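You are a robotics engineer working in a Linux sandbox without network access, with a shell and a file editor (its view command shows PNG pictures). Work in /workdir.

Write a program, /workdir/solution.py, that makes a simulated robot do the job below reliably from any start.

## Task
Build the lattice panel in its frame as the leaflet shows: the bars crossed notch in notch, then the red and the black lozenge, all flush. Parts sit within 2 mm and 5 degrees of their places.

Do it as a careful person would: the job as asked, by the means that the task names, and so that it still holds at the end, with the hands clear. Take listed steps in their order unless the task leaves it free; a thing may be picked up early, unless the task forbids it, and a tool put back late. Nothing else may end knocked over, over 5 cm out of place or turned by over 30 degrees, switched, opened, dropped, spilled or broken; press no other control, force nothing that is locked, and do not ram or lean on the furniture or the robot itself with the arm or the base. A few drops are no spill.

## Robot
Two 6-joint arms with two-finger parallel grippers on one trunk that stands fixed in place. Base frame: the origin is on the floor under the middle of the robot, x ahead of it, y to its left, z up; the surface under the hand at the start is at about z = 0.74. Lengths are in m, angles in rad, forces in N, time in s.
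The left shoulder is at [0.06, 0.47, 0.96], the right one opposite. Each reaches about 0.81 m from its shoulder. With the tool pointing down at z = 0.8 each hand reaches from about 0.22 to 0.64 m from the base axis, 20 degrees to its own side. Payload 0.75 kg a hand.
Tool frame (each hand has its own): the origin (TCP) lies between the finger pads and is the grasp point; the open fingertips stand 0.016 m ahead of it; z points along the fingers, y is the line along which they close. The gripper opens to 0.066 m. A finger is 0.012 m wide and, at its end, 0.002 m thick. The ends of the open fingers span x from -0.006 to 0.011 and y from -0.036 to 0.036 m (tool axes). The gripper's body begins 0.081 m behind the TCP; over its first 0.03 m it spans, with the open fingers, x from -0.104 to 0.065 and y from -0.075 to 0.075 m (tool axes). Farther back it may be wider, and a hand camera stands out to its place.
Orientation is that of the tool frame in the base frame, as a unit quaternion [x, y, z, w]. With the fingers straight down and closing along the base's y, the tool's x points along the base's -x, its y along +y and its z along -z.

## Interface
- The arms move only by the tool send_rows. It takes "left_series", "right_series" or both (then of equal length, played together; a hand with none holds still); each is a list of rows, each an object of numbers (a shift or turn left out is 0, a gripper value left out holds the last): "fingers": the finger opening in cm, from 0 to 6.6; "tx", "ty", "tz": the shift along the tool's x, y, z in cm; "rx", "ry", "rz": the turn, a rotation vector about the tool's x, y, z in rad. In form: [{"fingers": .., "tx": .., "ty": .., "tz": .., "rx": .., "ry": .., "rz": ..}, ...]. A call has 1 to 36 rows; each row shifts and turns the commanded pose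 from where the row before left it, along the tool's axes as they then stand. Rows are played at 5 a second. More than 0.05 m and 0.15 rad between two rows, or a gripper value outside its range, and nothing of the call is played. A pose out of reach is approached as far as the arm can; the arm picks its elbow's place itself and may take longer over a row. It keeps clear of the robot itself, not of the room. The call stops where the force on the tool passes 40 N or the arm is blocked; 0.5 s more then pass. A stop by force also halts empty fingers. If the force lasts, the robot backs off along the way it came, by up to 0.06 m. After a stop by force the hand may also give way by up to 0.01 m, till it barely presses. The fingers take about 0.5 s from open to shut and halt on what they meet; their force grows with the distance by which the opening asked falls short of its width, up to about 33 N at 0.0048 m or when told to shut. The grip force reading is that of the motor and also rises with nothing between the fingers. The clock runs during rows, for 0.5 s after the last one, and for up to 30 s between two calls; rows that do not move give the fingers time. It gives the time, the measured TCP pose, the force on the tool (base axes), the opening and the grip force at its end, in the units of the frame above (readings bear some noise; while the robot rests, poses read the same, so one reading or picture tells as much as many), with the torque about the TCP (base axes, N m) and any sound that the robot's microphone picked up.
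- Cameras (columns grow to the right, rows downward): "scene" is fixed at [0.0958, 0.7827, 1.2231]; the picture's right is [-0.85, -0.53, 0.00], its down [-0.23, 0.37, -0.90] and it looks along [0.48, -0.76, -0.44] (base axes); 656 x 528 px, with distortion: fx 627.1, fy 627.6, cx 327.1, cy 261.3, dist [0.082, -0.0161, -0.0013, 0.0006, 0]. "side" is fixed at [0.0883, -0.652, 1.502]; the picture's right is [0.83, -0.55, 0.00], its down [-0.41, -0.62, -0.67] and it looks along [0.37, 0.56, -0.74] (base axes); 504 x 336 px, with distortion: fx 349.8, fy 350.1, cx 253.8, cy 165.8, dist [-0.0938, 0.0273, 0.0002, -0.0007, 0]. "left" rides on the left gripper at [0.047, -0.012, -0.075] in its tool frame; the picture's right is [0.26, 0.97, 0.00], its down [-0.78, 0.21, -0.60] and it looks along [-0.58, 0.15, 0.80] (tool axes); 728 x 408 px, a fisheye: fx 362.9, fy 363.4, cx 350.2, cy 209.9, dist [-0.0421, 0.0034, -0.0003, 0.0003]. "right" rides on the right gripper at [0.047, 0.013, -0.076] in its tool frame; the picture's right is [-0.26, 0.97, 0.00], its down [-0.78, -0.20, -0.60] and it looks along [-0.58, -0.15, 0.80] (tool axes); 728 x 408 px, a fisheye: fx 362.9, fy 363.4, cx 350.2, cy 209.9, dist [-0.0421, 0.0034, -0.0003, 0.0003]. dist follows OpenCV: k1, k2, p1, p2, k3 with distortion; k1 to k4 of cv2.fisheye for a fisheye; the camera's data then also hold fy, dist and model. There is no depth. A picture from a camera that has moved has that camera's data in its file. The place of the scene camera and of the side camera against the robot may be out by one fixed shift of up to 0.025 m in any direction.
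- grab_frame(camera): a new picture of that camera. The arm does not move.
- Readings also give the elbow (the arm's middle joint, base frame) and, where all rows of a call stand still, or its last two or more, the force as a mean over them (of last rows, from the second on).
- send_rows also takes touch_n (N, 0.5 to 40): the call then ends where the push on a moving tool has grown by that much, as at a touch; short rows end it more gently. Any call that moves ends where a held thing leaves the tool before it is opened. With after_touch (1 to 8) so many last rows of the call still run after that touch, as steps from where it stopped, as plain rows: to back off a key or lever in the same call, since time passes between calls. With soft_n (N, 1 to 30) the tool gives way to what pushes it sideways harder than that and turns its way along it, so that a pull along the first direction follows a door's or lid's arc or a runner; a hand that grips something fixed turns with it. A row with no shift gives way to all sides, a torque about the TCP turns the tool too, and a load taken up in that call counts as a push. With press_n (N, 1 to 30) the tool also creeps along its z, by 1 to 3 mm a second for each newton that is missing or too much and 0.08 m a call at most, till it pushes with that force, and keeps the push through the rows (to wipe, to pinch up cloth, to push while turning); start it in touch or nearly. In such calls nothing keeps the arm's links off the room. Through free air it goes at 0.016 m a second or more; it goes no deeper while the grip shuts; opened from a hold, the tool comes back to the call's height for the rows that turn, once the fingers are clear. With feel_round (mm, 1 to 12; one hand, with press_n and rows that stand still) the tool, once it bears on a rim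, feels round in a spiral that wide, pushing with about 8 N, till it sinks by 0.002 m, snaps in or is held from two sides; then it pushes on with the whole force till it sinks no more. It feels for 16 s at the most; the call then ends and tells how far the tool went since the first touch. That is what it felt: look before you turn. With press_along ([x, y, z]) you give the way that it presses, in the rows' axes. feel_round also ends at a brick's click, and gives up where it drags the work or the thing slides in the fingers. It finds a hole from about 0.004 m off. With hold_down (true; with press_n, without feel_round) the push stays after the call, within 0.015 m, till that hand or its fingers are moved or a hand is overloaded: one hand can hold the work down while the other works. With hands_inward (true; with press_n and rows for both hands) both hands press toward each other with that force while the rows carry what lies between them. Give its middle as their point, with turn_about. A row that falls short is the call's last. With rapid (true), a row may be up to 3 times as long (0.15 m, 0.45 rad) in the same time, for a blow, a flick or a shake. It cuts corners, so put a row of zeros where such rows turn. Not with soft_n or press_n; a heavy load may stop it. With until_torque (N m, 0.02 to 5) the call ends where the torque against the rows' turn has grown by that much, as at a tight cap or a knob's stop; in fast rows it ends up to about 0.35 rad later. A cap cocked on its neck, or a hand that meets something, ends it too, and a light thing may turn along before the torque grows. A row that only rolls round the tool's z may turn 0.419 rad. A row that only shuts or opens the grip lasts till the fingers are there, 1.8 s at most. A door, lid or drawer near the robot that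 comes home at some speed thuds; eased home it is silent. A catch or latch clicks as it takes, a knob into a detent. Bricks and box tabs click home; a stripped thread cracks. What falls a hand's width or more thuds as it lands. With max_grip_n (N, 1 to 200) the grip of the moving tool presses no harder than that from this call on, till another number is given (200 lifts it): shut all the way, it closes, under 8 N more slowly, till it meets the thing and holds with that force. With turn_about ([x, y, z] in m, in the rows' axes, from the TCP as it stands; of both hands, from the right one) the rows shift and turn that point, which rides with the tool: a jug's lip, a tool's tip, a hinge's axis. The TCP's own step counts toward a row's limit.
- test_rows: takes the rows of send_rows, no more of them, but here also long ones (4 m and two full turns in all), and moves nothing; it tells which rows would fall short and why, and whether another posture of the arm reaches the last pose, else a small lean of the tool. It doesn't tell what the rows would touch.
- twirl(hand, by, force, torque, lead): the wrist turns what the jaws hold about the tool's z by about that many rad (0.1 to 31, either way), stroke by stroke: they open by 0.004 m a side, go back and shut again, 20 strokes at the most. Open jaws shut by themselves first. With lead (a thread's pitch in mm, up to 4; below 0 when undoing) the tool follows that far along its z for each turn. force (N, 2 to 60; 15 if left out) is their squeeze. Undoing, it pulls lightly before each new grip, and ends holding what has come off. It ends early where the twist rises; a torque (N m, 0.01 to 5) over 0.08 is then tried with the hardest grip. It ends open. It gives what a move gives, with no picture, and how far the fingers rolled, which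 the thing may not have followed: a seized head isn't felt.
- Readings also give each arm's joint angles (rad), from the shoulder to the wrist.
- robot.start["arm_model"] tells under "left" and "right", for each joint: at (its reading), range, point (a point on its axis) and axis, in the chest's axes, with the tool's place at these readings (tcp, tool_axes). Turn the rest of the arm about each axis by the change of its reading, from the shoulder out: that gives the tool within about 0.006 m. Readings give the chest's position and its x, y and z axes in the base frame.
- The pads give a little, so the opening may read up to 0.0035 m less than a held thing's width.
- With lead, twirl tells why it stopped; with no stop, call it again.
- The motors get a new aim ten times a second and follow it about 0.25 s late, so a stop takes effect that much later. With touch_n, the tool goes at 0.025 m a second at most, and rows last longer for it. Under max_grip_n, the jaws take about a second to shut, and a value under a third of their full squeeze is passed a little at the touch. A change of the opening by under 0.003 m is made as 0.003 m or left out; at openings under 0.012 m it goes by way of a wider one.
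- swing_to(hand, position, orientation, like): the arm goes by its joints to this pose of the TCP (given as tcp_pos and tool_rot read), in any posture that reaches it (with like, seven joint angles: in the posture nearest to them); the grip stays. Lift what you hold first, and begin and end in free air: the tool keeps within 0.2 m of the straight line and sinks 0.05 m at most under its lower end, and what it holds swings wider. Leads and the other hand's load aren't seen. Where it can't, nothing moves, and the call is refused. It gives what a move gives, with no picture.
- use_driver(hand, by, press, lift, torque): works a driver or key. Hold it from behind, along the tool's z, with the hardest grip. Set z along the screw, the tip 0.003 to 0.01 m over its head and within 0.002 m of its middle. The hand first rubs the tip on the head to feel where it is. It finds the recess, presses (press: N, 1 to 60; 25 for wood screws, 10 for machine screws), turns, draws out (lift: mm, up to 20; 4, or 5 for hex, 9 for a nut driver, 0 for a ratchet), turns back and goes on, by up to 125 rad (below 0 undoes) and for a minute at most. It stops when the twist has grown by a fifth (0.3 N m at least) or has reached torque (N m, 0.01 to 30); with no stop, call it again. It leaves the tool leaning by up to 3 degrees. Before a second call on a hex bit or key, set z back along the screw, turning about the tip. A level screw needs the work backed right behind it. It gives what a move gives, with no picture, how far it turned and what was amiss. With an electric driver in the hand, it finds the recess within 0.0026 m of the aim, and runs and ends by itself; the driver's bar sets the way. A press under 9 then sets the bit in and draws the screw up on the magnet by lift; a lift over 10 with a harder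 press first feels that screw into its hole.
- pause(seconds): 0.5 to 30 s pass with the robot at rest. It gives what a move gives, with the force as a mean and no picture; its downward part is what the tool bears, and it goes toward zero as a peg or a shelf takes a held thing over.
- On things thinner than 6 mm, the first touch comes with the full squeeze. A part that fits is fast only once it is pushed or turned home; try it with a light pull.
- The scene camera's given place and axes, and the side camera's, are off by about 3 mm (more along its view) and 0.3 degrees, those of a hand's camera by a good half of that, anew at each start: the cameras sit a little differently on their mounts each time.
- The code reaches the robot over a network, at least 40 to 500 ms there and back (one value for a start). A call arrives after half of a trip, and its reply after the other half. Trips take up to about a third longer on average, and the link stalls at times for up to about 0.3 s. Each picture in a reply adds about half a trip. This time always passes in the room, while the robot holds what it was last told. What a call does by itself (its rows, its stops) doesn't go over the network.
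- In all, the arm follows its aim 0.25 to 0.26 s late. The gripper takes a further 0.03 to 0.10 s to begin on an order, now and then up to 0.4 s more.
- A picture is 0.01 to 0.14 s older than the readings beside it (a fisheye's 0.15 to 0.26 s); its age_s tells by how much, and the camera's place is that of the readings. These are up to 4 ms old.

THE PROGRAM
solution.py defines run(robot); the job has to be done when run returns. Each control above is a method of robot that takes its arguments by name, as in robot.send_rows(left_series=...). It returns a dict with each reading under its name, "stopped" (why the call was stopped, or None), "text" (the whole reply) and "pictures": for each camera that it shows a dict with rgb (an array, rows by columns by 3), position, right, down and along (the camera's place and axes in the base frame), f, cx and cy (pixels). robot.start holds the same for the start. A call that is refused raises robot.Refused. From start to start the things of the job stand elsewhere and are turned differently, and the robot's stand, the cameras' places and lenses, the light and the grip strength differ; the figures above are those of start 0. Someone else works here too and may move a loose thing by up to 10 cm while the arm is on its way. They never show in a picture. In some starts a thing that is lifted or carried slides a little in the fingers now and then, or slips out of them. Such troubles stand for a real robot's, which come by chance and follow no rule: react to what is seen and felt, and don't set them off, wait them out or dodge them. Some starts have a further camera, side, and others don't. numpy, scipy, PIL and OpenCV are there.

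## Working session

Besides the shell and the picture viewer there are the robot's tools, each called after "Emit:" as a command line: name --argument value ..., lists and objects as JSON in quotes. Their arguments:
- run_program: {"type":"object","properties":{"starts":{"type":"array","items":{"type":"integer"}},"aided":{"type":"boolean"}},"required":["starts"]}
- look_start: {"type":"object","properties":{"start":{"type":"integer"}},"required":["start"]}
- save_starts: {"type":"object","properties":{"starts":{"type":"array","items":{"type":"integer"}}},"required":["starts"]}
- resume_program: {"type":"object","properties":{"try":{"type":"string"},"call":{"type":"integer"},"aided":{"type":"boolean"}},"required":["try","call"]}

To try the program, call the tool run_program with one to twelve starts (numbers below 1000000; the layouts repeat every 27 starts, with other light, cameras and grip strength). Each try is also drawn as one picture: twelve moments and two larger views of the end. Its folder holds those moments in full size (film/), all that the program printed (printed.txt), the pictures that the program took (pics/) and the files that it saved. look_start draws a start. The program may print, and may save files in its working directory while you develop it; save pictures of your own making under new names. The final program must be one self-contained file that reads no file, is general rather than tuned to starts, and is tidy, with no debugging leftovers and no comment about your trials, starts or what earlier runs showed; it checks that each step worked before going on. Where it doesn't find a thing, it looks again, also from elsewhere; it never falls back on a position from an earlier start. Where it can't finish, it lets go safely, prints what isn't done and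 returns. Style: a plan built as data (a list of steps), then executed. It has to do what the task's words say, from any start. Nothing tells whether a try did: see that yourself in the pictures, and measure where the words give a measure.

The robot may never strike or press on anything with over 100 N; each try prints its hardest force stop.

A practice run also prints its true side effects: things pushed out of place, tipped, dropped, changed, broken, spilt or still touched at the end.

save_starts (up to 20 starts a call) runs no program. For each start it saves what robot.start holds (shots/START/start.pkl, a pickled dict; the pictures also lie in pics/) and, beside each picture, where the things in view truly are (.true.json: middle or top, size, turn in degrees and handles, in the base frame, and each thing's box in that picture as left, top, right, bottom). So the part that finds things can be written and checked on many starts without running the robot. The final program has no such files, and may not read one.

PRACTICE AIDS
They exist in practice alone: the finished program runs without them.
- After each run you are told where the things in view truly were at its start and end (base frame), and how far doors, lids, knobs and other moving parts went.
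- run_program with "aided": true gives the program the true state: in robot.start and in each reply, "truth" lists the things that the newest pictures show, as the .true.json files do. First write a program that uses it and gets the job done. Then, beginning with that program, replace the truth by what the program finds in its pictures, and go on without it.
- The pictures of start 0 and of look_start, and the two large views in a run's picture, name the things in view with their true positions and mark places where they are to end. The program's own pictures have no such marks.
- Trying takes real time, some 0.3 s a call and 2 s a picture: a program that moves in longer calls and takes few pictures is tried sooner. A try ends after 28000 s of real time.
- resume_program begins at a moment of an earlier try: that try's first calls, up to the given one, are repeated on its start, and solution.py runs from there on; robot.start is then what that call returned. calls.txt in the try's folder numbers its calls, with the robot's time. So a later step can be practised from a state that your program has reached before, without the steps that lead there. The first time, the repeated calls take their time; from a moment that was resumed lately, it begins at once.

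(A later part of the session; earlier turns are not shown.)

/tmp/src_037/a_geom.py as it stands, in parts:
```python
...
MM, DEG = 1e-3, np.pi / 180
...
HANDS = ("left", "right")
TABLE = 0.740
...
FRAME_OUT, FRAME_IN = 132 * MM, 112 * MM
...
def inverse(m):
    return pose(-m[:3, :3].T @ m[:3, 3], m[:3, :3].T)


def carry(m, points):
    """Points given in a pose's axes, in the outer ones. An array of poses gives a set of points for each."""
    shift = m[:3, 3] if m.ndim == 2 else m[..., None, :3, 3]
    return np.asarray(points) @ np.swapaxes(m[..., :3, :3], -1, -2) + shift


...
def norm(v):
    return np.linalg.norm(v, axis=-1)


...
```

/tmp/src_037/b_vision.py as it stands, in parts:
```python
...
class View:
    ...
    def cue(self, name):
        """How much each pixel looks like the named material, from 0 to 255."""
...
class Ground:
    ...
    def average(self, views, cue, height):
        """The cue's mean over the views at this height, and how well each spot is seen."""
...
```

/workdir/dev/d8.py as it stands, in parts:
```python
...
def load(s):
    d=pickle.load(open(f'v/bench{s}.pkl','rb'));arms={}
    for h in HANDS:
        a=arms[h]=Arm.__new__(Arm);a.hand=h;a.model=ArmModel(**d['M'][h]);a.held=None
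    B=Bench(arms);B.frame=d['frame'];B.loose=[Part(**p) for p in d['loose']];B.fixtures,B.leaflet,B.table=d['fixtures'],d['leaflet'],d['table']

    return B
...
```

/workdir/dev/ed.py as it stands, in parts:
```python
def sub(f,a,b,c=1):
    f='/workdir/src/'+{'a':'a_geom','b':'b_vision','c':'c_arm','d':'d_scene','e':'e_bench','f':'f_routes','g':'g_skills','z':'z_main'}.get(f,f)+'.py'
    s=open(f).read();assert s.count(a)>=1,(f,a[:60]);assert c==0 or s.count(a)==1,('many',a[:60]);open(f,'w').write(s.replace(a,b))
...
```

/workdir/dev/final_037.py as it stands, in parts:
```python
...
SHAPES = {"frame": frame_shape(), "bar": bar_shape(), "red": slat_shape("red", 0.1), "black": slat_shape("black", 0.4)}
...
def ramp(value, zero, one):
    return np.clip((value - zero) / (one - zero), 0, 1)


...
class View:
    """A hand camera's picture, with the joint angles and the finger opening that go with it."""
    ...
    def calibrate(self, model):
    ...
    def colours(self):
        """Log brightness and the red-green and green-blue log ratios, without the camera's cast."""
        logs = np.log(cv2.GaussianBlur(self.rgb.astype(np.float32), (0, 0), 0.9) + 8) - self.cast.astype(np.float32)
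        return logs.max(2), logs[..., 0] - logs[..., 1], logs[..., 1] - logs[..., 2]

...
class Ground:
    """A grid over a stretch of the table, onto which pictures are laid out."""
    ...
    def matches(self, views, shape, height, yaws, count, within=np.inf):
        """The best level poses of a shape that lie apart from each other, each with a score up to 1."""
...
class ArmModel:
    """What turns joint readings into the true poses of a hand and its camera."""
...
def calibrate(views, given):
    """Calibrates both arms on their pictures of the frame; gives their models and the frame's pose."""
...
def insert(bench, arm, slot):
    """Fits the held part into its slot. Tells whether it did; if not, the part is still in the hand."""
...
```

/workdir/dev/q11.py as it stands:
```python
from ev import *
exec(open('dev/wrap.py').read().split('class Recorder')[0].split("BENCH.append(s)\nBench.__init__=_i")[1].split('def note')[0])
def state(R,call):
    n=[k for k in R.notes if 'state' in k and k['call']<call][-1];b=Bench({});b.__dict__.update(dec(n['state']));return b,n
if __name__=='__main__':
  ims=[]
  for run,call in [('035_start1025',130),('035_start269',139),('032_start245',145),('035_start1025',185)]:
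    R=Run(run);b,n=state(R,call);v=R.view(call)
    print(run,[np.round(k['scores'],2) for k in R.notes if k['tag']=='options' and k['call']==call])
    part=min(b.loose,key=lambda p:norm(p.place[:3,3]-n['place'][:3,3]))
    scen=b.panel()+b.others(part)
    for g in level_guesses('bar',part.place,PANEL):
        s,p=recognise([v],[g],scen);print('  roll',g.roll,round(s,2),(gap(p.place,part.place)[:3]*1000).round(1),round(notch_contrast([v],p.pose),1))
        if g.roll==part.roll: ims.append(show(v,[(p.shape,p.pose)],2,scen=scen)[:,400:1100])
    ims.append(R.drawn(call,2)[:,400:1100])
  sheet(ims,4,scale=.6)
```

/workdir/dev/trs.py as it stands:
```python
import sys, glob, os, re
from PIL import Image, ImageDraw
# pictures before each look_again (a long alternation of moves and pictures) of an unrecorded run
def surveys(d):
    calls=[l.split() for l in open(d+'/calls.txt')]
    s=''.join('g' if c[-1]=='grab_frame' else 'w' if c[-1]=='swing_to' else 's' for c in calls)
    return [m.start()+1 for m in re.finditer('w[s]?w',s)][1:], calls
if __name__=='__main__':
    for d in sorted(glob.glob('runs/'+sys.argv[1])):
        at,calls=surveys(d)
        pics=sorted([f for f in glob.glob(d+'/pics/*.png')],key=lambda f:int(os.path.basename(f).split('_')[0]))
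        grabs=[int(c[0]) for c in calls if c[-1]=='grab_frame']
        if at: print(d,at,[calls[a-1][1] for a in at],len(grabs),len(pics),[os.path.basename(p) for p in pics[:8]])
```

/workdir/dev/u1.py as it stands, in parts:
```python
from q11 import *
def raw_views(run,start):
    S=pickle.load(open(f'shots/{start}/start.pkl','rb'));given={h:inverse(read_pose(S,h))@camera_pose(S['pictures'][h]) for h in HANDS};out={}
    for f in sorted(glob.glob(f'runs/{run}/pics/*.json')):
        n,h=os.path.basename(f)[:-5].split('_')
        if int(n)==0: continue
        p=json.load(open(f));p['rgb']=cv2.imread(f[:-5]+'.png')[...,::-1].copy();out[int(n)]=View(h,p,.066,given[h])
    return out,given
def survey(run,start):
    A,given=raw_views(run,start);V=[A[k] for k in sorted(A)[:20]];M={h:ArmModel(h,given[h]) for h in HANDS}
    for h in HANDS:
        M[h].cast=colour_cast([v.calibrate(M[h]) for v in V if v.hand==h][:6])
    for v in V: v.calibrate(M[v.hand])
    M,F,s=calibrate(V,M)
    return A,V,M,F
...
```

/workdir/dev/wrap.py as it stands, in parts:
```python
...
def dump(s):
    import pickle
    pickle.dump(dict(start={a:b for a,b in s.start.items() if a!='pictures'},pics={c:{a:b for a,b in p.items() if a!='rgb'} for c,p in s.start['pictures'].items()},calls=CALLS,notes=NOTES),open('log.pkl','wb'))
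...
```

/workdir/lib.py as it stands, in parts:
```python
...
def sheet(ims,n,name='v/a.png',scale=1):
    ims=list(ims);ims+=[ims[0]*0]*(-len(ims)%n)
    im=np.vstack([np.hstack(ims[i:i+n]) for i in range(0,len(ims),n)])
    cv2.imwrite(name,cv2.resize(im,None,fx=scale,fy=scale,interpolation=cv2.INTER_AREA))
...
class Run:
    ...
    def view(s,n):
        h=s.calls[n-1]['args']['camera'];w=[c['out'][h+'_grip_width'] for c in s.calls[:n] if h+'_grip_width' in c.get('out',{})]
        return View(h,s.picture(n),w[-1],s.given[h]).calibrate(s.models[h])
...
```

```bash
cd /workdir
cat > dev/u3.py <<'E'
from q11 import *
sys.path.insert(0,'dev');from u1 import raw_views,survey
from multiprocessing import Pool
def views_of(name):
    "first survey: calibrated views, frame"
    s=int(name.split('start')[1])
    if os.path.exists(f'runs/{name}/log.pkl'):
        R=Run(name);c=[n for n in R.notes if n['tag']=='cal'][0];R.models={h:ArmModel(**c['models'][h]) for h in HANDS}
        return [R.view(n) for n in R.shots if n<=c['call']],c['frame'],R.models
    f=f'/tmp/cal_{name}.pkl'
    if not os.path.exists(f):
        A,V,M,F=survey(name,s);pickle.dump(({h:vars(M[h]) for h in M},F),open(f,'wb'))
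    M,F=pickle.load(open(f,'rb'));M={h:ArmModel(**M[h]) for h in M};A,_=raw_views(name,s,20)
    return [A[k].calibrate(M[A[k].hand]) for k in sorted(A)[:20]],F,M
def truths():
    T={}
    for d in sorted(glob.glob('runs/029*')+glob.glob('runs/03[0-6]*')):
        if os.path.exists(d+'/log.pkl'):
            st=[n for n in pickle.load(open(d+'/log.pkl','rb'))['notes'] if n['tag']=='stock']
            if len(st[0]['loose'])==18: T.setdefault(int(d.split('start')[1])%27,[]).append([(p['kind'],p['place'][:2,3]) for p in st[0]['loose']])
    out={}
    for L,runs in T.items():
        agree=lambda a:sum(any(k==k2 and norm(p-p2)<.025 for k2,p2 in b) for k,p in a for b in runs)
        out[L]=max(runs,key=agree)
    return out
def margins(V,F,T):
    out={}
    for kind in ('bar','red','black'):
        height, step = (TABLE + 24 * MM, 2) if kind == "bar" else (TABLE + 12 * MM, 6)
        on_rail = lambda place: FRAME_IN - 4 * MM < np.abs(carry(inverse(F), place[:3, 3])).max() < FRAME_OUT
        found=[(s,p) for s,p in Ground(0.2, 0.87, -0.7, 0.7).matches(V, SHAPES[kind], height, np.arange(0, 180, step) * DEG, 14) if p[0,3]<.825 and not(kind=='bar' and on_rail(p))]
        tt=[p for k,p in T if k==kind];tol=.03
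        out[kind]=(round(min(max([s for s,p in found if norm(p[:2,3]-t)<tol],default=0) for t in tt),2),round(max([s for s,p in found if all(norm(p[:2,3]-t)>=tol for t in tt)],default=0),2))
    return out
def colours_old(self):
    logs = np.log(cv2.GaussianBlur(self.rgb.astype(np.float32), (0, 0), 0.9) + 8) - self.cast.astype(np.float32)
    return logs.max(2), logs[..., 0] - logs[..., 1], logs[..., 1] - logs[..., 2]
colours_new=View.colours
def job(name):
    V,F,M=views_of(name);T=TR[int(name.split('start')[1])%27];res=[]
    for f in (colours_old,colours_new):
        View.colours=f
        for v in V: v.maps={}
        res.append(margins(V,F,T))
    white={h:round(float(np.mean([(v.rgb.min(2)>250).mean() for v in V if v.hand==h]))*100) for h in HANDS}
    return name,res,white,{h:np.round(M[h].cast,2).tolist() for h in HANDS}
if __name__=='__main__':
    TR=truths();print(len(TR))
    D=[os.path.basename(d) for p in sys.argv[2:] for d in sorted(glob.glob('runs/'+p))];O=[]
    with Pool(2) as p:
        for o in p.imap(job,D,1):
            O.append(o);print(o[0],*[f'{k} {o[1][0][k]}->{o[1][1][k]}' for k in o[1][0]],list(o[2].values()),list(o[3].values()),flush=True);pickle.dump(O,open(sys.argv[1],'wb'))
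E
python3 - <<'E'
s=open('/workdir/dev/u1.py').read()
s=s.replace("def raw_views(run,start):","def raw_views(run,start,count=999):").replace("if int(n)==0: continue","if int(n)==0 or len(out)>=count: continue").replace("sorted(glob.glob(f'runs/{run}/pics/*.json'))","sorted(glob.glob(f'runs/{run}/pics/*.json'),key=lambda f:int(os.path.basename(f).split('_')[0]))").replace("A,given=raw_views(run,start);V","A,given=raw_views(run,start,20);V")
open('/workdir/dev/u1.py','w').write(s)
E
cat > dev/e.py <<'E'
from ed import *
sub('b_vision','''        """Log brightness and the red-green and green-blue log ratios, without the camera's cast."""
        logs = np.log(cv2.GaussianBlur(self.rgb.astype(np.float32), (0, 0), 0.9) + 8) - self.cast.astype(np.float32)
''','''        """Log brightness and the red-green and green-blue log ratios, without the camera's cast. Burnt-out white has none."""
        rgb = cv2.GaussianBlur(self.rgb.astype(np.float32), (0, 0), 0.9)
        logs = np.log(rgb + 8) - self.cast.astype(np.float32) * ramp(rgb.min(2, keepdims=True), 235, 175)
''')
E
cd dev && python3 e.py; cd ..; grep -n "^def ramp" -A4 src/a_geom.py; time timeout 570 ./r dev/u3.py /tmp/m1.pkl '037*' '036*' | cut -c1-220
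```

```text
27
037_start1035 bar (0.88, 0.6)->(0.88, 0.6) red (0.87, 0.34)->(0.87, 0.34) black (0.86, 0.4)->(0.86, 0.4) [4, 1] [[-0.0, 0.0, 0.01], [-0.01, 0.0, 0.03]]
037_start1036 bar (0.94, 0.59)->(0.94, 0.59) red (0.87, 0.43)->(0.87, 0.43) black (0.76, 0.42)->(0.76, 0.42) [0, 0] [[-0.0, 0.0, -0.01], [-0.05, 0.0, 0.01]]
037_start1037 bar (0.91, 0.6)->(0.91, 0.6) red (0.82, 0.32)->(0.82, 0.32) black (0.78, 0.59)->(0.78, 0.59) [6, 0] [[-0.01, 0.0, -0.03], [0.07, 0.0, -0.05]]
037_start1038 bar (0.78, 0.58)->(0.82, 0.58) red (0.87, 0.32)->(0.87, 0.32) black (0.82, 0.58)->(0.82, 0.58) [0, 2] [[0.03, 0.0, -0.08], [0.01, 0.0, -0.06]]
037_start1039 bar (0.88, 0.6)->(0.88, 0.6) red (0.85, 0.32)->(0.85, 0.32) black (0.86, 0.38)->(0.86, 0.38) [1, 0] [[-0.01, 0.0, 0.04], [0.0, 0.0, 0.04]]
037_start1040 bar (0.95, 0.59)->(0.95, 0.59) red (0.92, 0.3)->(0.92, 0.3) black (0.77, 0.47)->(0.77, 0.47) [1, 3] [[-0.02, 0.0, -0.02], [-0.0, 0.0, -0.01]]
037_start1041 bar (0.89, 0.57)->(0.89, 0.57) red (0.91, 0.34)->(0.91, 0.34) black (0.87, 0.44)->(0.87, 0.44) [2, 3] [[-0.01, 0.0, 0.02], [0.0, 0.0, 0.03]]
037_start1042 bar (0.88, 0.58)->(0.88, 0.58) red (0.75, 0.31)->(0.75, 0.31) black (0.79, 0.51)->(0.79, 0.51) [0, 1] [[-0.06, 0.0, 0.02], [-0.04, 0.0, 0.01]]
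037_start1043 bar (0.68, 0.59)->(0.74, 0.59) red (0.88, 0.34)->(0.88, 0.34) black (0.85, 0.47)->(0.85, 0.47) [0, 1] [[0.03, 0.0, -0.1], [0.03, 0.0, -0.09]]
037_start1044 bar (0.85, 0.57)->(0.86, 0.57) red (0.78, 0.35)->(0.78, 0.35) black (0.74, 0.51)->(0.74, 0.51) [0, 3] [[0.05, 0.0, -0.07], [0.06, 0.0, -0.06]]
037_start1045 bar (0.47, 0.57)->(0.83, 0.57) red (0.89, 0.33)->(0.89, 0.33) black (0.79, 0.41)->(0.79, 0.41) [9, 7] [[0.03, 0.0, -0.08], [-0.0, 0.0, -0.07]]
037_start1046 bar (0.91, 0.57)->(0.91, 0.57) red (0.89, 0.31)->(0.89, 0.31) black (0.73, 0.42)->(0.73, 0.42) [0, 1] [[-0.01, 0.0, -0.02], [-0.06, 0.0, 0.03]]
036_start1025 bar (0.74, 0.54)->(0.84, 0.54) red (0.88, 0.37)->(0.88, 0.37) black (0.8, 0.52)->(0.8, 0.52) [2, 6] [[0.04, 0.0, -0.09], [0.03, 0.0, -0.09]]
036_start158 bar (0.87, 0.58)->(0.88, 0.59) red (0.8, 0.31)->(0.8, 0.31) black (0.79, 0.42)->(0.79, 0.42) [2, 10] [[0.01, 0.0, -0.04], [0.01, 0.0, -0.03]]
036_start160 bar (0.87, 0.59)->(0.87, 0.59) red (0.9, 0.28)->(0.9, 0.28) black (0.82, 0.49)->(0.82, 0.49) [0, 2] [[0.05, 0.0, -0.04], [0.05, 0.0, -0.03]]
036_start277 bar (0.88, 0.64)->(0.89, 0.64) red (0.84, 0.31)->(0.84, 0.31) black (0.74, 0.4)->(0.74, 0.4) [5, 3] [[0.03, 0.0, -0.05], [0.07, 0.0, -0.05]]
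036_start278 bar (0.72, 0.61)->(0.76, 0.61) red (0.78, 0.28)->(0.78, 0.28) black (0.83, 0.41)->(0.83, 0.41) [3, 4] [[0.03, 0.0, -0.03], [0.0, 0.0, 0.0]]
036_start279 bar (0.84, 0.6)->(0.84, 0.6) red (0.88, 0.33)->(0.88, 0.33) black (0.87, 0.41)->(0.87, 0.41) [0, 1] [[0.02, 0.0, -0.05], [-0.0, 0.0, 0.0]]
036_start280 bar (0.94, 0.58)->(0.94, 0.58) red (0.9, 0.42)->(0.9, 0.42) black (0.8, 0.4)->(0.8, 0.4) [0, 1] [[0.05, 0.0, -0.04], [-0.0, 0.0, 0.0]]
036_start281 bar (0.91, 0.6)->(0.91, 0.6) red (0.81, 0.33)->(0.81, 0.33) black (0.79, 0.52)->(0.79, 0.52) [4, 3] [[0.01, 0.0, -0.04], [0.0, 0.0, -0.03]]
036_start282 bar (0.82, 0.58)->(0.82, 0.58) red (0.88, 0.33)->(0.88, 0.33) black (0.86, 0.58)->(0.86, 0.58) [0, 1] [[0.01, 0.0, -0.02], [0.0, 0.0, -0.0]]
036_start283 bar (0.89, 0.6)->(0.89, 0.6) red (0.81, 0.3)->(0.81, 0.3) black (0.82, 0.38)->(0.82, 0.38) [0, 1] [[0.01, 0.0, -0.04], [0.01, 0.0, -0.0]]
036_start296 bar (0.89, 0.56)->(0.89, 0.56) red (0.87, 0.31)->(0.87, 0.31) black (0.71, 0.36)->(0.71, 0.36) [0, 0] [[0.09, 0.0, -0.05], [0.08, 0.0, -0.05]]
036_start299 bar (0.82, 0.58)->(0.82, 0.58) red (0.82, 0.3)->(0.82, 0.3) black (0.88, 0.52)->(0.88, 0.52) [8, 6] [[0.01, 0.0, 0.02], [0.03, 0.0, -0.04]]
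real	2m26.845s
user	4m40.289s
sys	0m5.813s
```

```bash
cd /workdir && (nohup ./r dev/u3.py /tmp/m2.pkl '034*' '035*' '033*' '032*' '031*' '030*' '029*' '027*' > /tmp/m2.log 2>&1 &); cat dev/endsheet.py; python3 dev/endsheet.py '037*' 0 4 v/e1.png; python3 dev/endsheet.py '037*' 4 8 v/e2.png; python3 dev/endsheet.py '037*' 8 12 v/e3.png; python3 dev/trs.py '037*'
```

```text
import sys, glob, os
from PIL import Image, ImageDraw
runs=sorted(glob.glob('runs/'+sys.argv[1]))
a,b=int(sys.argv[2]),int(sys.argv[3])
runs=runs[a:b]
W,H=728,408
sheet=Image.new('RGB',(2*W,len(runs)*H))
for r,d in enumerate(runs):
    pics=sorted([f for f in glob.glob(d+'/pics/*.png') if f.endswith(('left.png','right.png'))],key=lambda f:int(os.path.basename(f).split('_')[0]))
    im=Image.open(pics[-1]).convert('RGB'); ImageDraw.Draw(im).text((5,5),d[5:]+' '+os.path.basename(pics[-1]),fill=(255,255,0))
    sheet.paste(im,(0,r*H))
    film=Image.open(d+'/film.png').convert('RGB').crop((70,600,570,1000))
    import numpy as np
    sheet.paste(film.crop((100,130,500,354)).resize((W,H),Image.LANCZOS),(W,r*H))
os.makedirs('v',exist_ok=True); sheet.save(sys.argv[4])
runs/037_start1045 [97, 136, 176, 216, 256, 296, 336, 353] ['188.5', '255.7', '325.8', '395.5', '464.2', '534.7', '606.0', '637.8'] 128 132 ['000_scene.png', '000_left.png', '000_right.png', '000_side.png', '005_left.png', '007_left.png', '010_left.png', '012_left.png']
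```

View /workdir/v/e1.png

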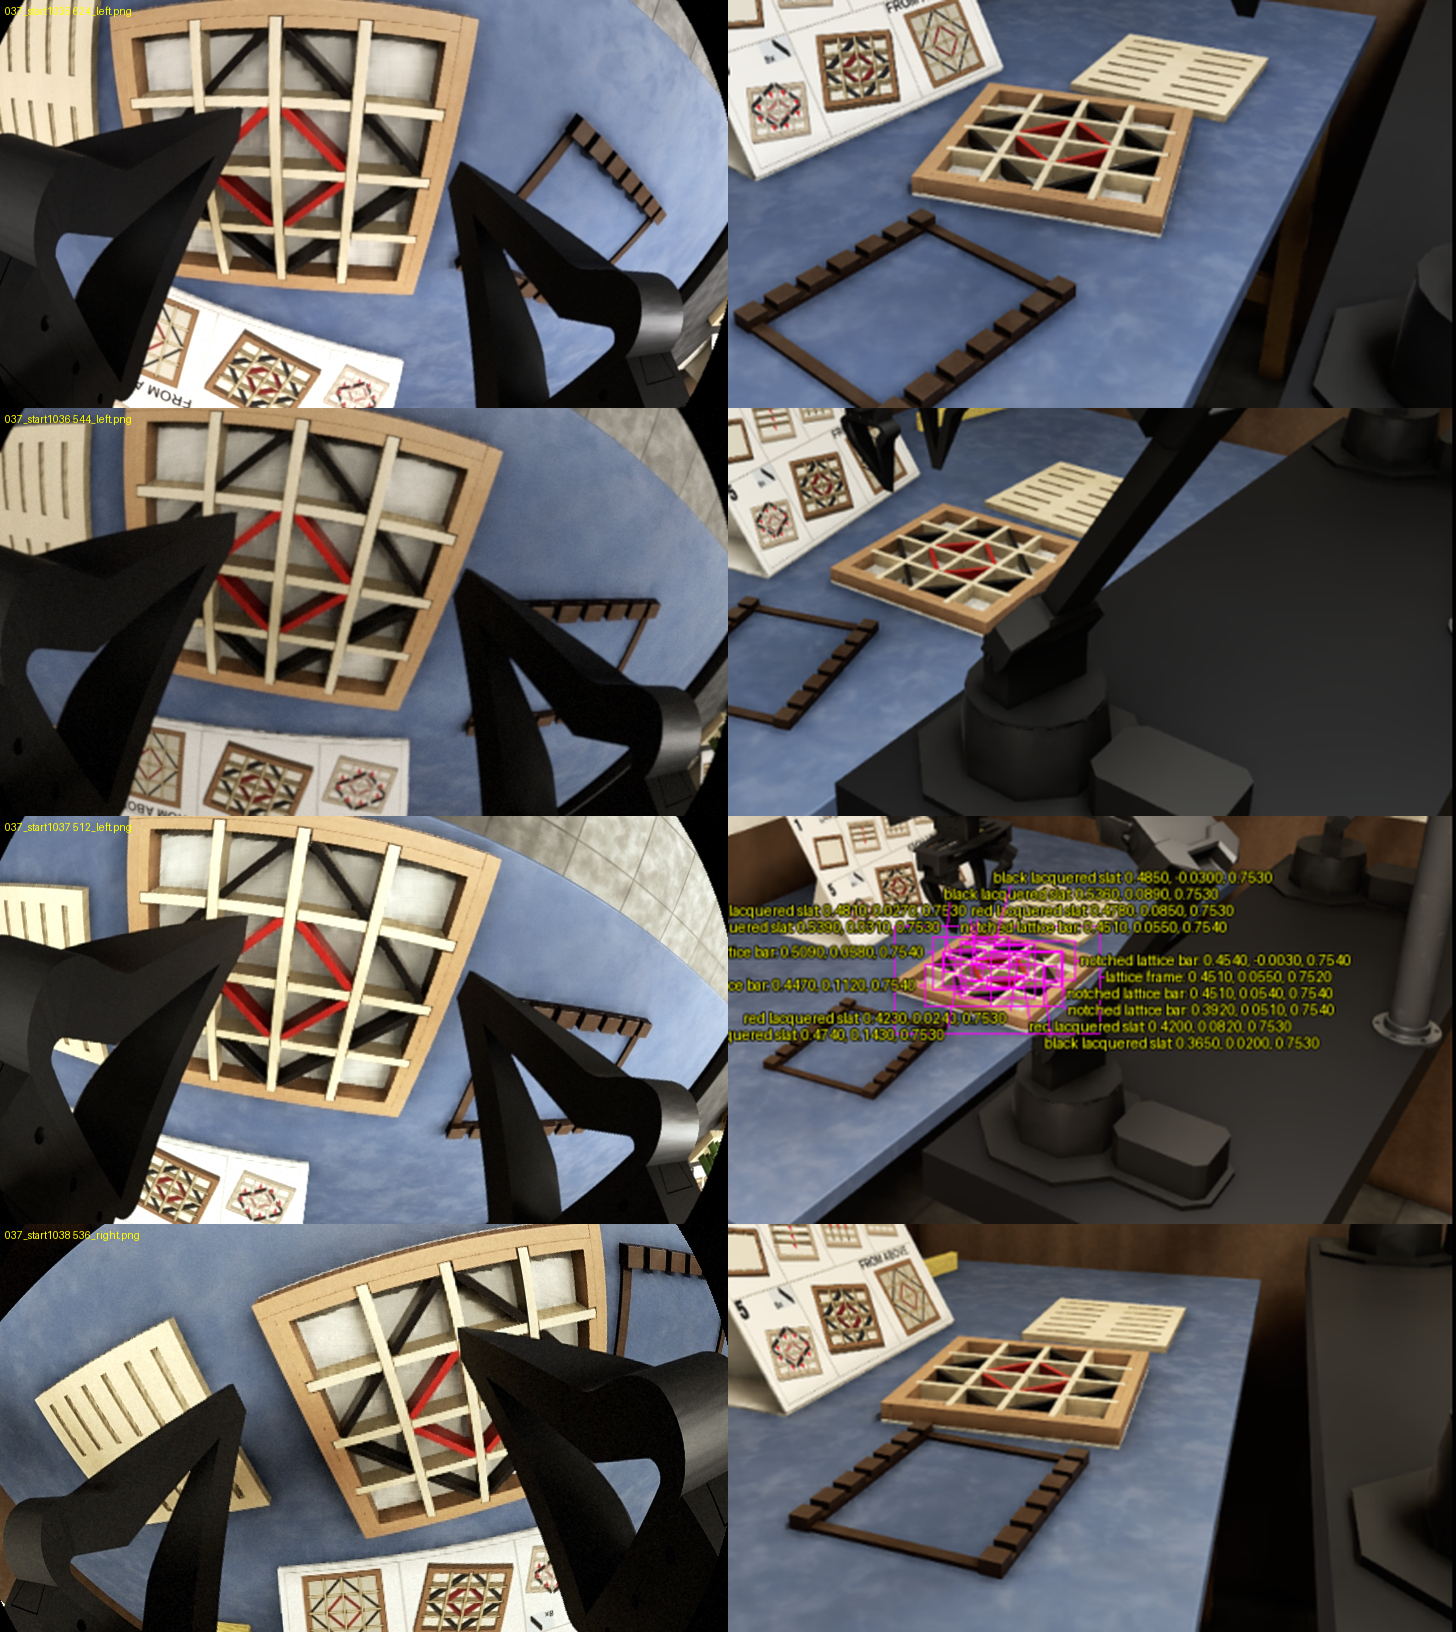

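View /workdir/v/e2.png

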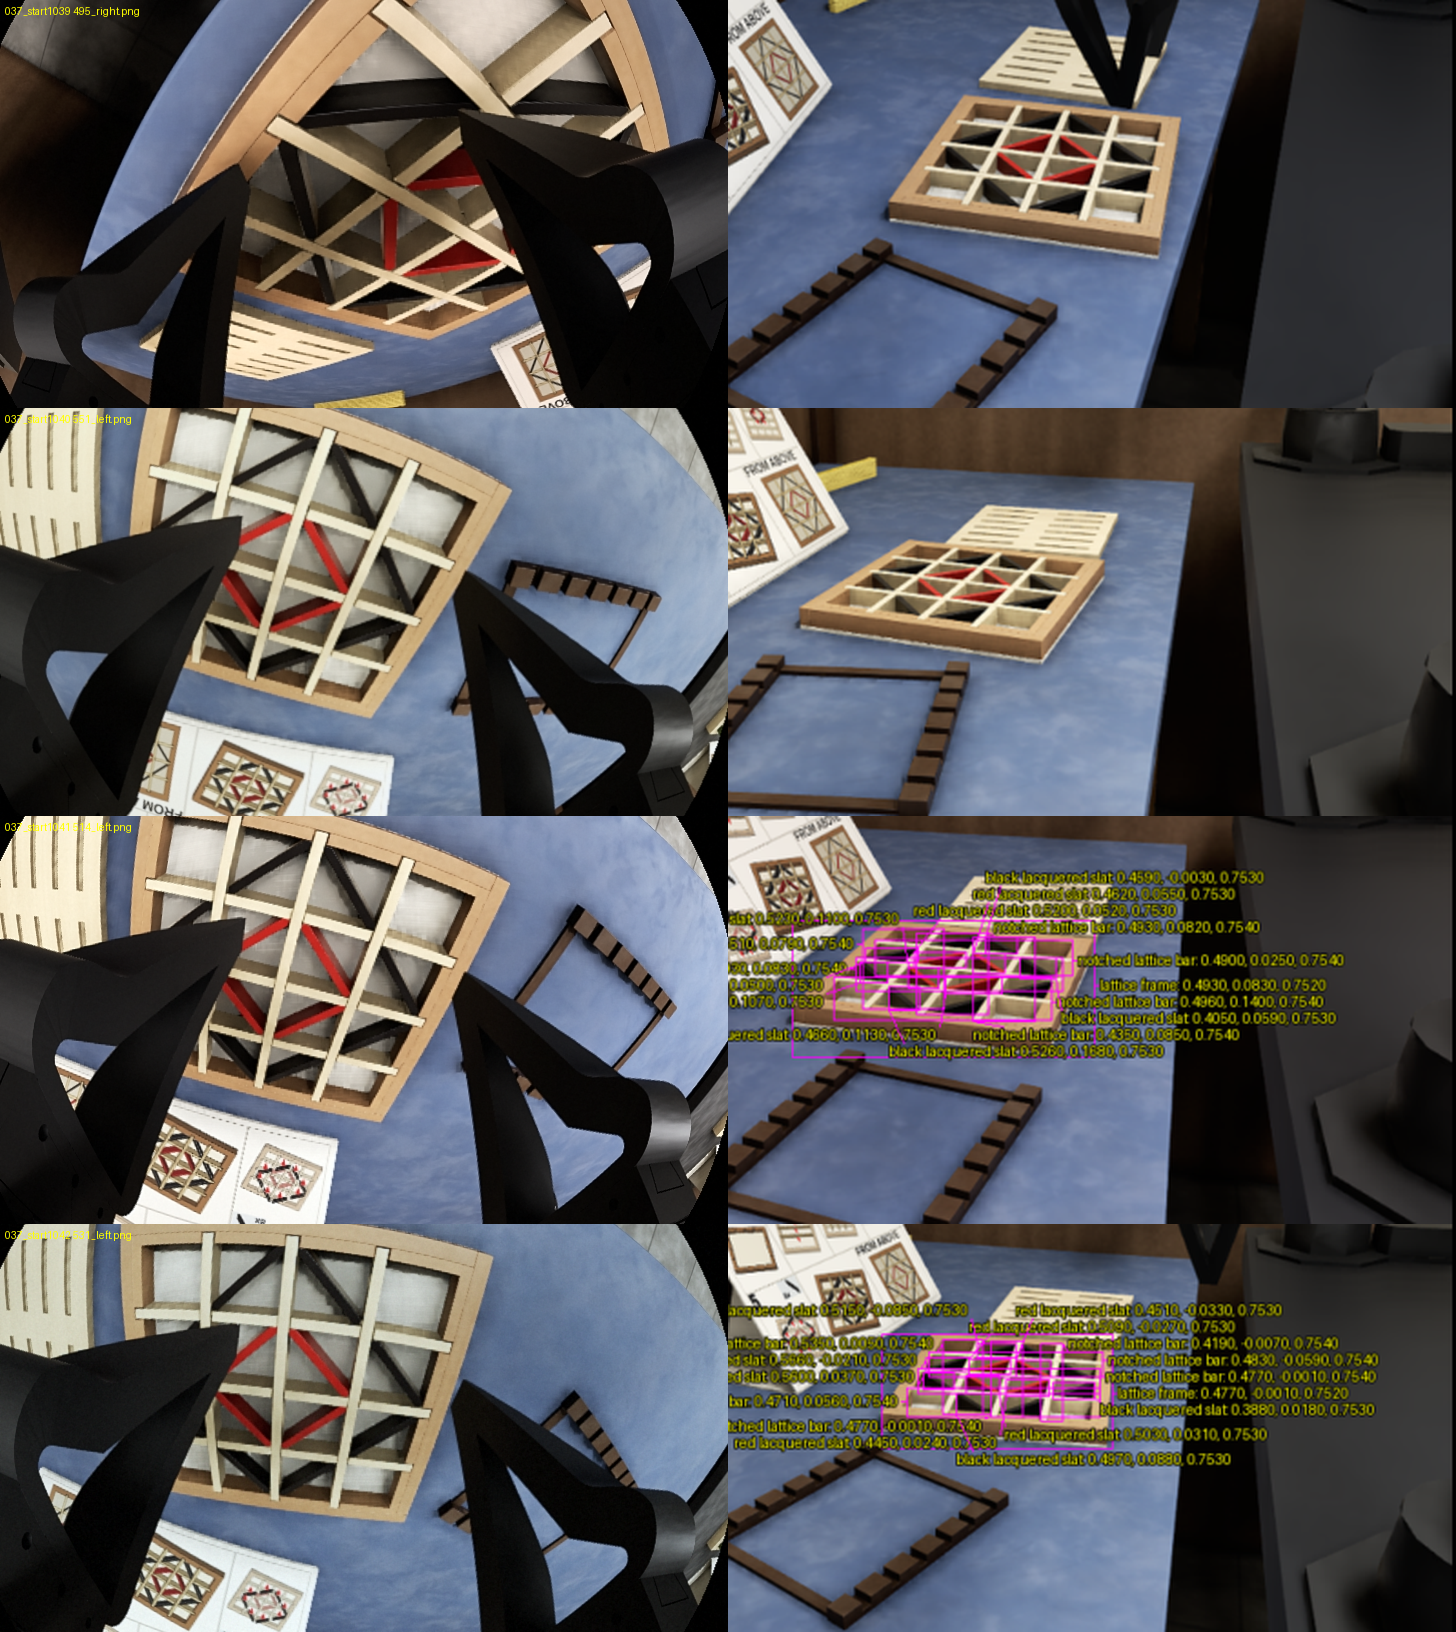

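View /workdir/v/e3.png

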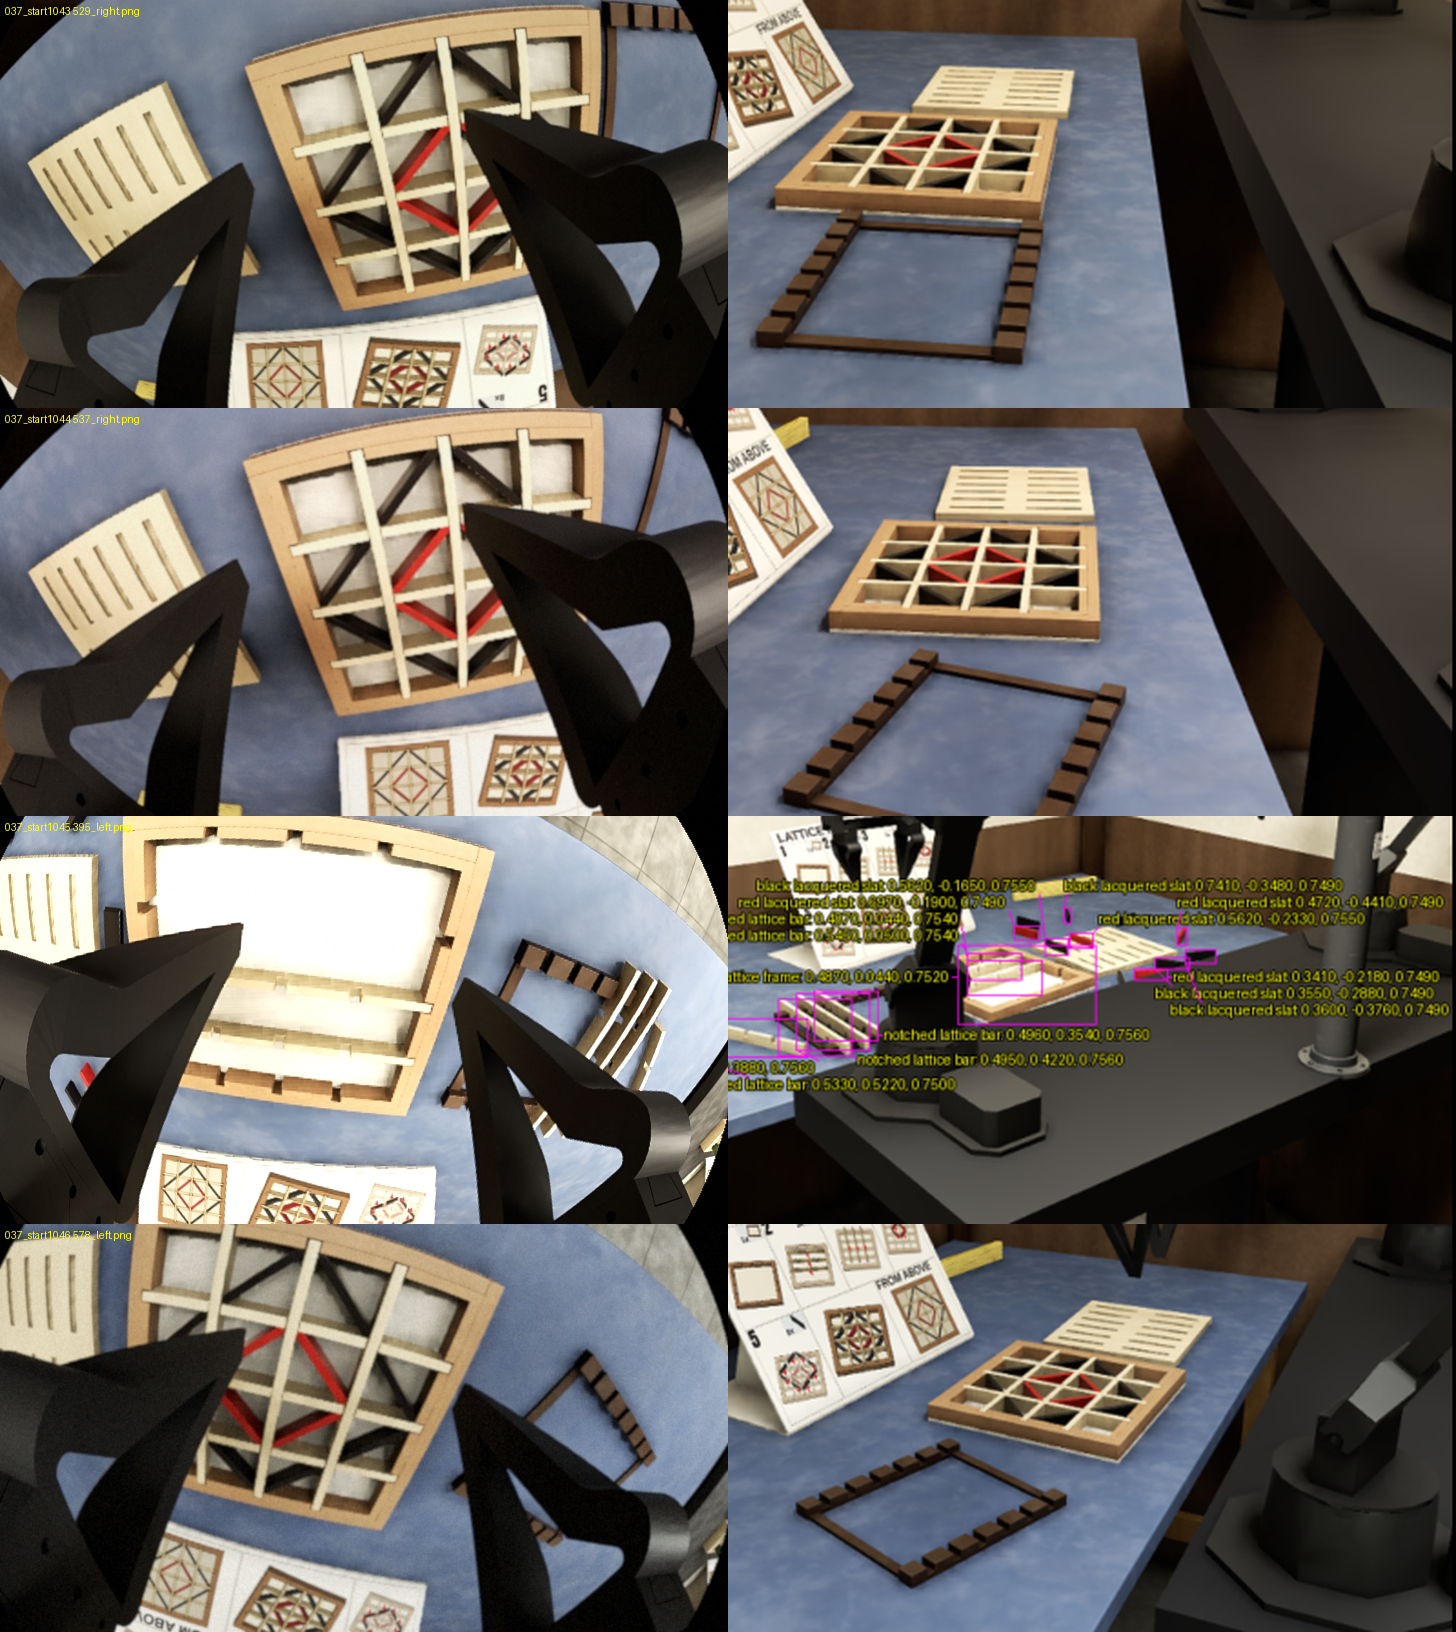

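```bash
cd /workdir && cat > dev/u4.py <<'E'
from q11 import *
sys.path.insert(0,'dev');from u3 import views_of
ims=[]
for name in sys.argv[1:]:
    V,F,M=views_of(name)
    found=Ground(0.2, 0.87, -0.7, 0.7).matches(V, SHAPES['bar'], TABLE+24*MM, np.arange(0, 180, 2) * DEG, 9)
    print(name,[(round(s,2),(p[:2,3]*1000).round().tolist()) for s,p in found])
    v=V[0];g=Ground(0.2,.2+.816*.75,-.2,-.2+1.456*.75);mean,known=Ground(0.2,0.7,-.1,.7).average(V,'bar',TABLE+24*MM)
    ims+=[big(v,1),cv2.cvtColor(v.cue('bar'),cv2.COLOR_GRAY2BGR),cv2.resize(cv2.cvtColor((mean*255).astype(np.uint8),cv2.COLOR_GRAY2BGR),(728,408))]
sheet(ims,3,scale=.8)
E
./r dev/u4.py 037_start1043 036_start278; cat /tmp/m2.log | cut -c1-200
```

```text
037_start1043 [(0.96, [460.0, 346.0]), (0.96, [460.0, 380.0]), (0.95, [460.0, 414.0]), (0.92, [460.0, 312.0]), (0.9, [460.0, 278.0]), (0.74, [462.0, 484.0]), (0.59, [358.0, -244.0]), (0.57, [548.0, -246.0]), (0.5, [676.0, -128.0])]
036_start278 [(0.97, [436.0, 380.0]), (0.96, [438.0, 346.0]), (0.95, [434.0, 414.0]), (0.89, [444.0, 242.0]), (0.85, [336.0, 68.0]), (0.76, [408.0, 524.0]), (0.61, [728.0, -124.0]), (0.59, [552.0, -240.0]), (0.58, [362.0, -240.0])]
27
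034_start1023 bar (0.9, 0.59)->(0.9, 0.59) red (0.84, 0.37)->(0.84, 0.37) black (0.83, 0.41)->(0.83, 0.41) [2, 7] [[0.04, 0.0, -0.03], [0.0, 0.0, -0.01]]
034_start1024 bar (0.81, 0.59)->(0.81, 0.59) red (0.82, 0.35)->(0.82, 0.35) black (0.72, 0.43)->(0.72, 0.43) [1, 0] [[0.04, 0.0, -0.07], [0.05, 0.0, -0.07]]
```

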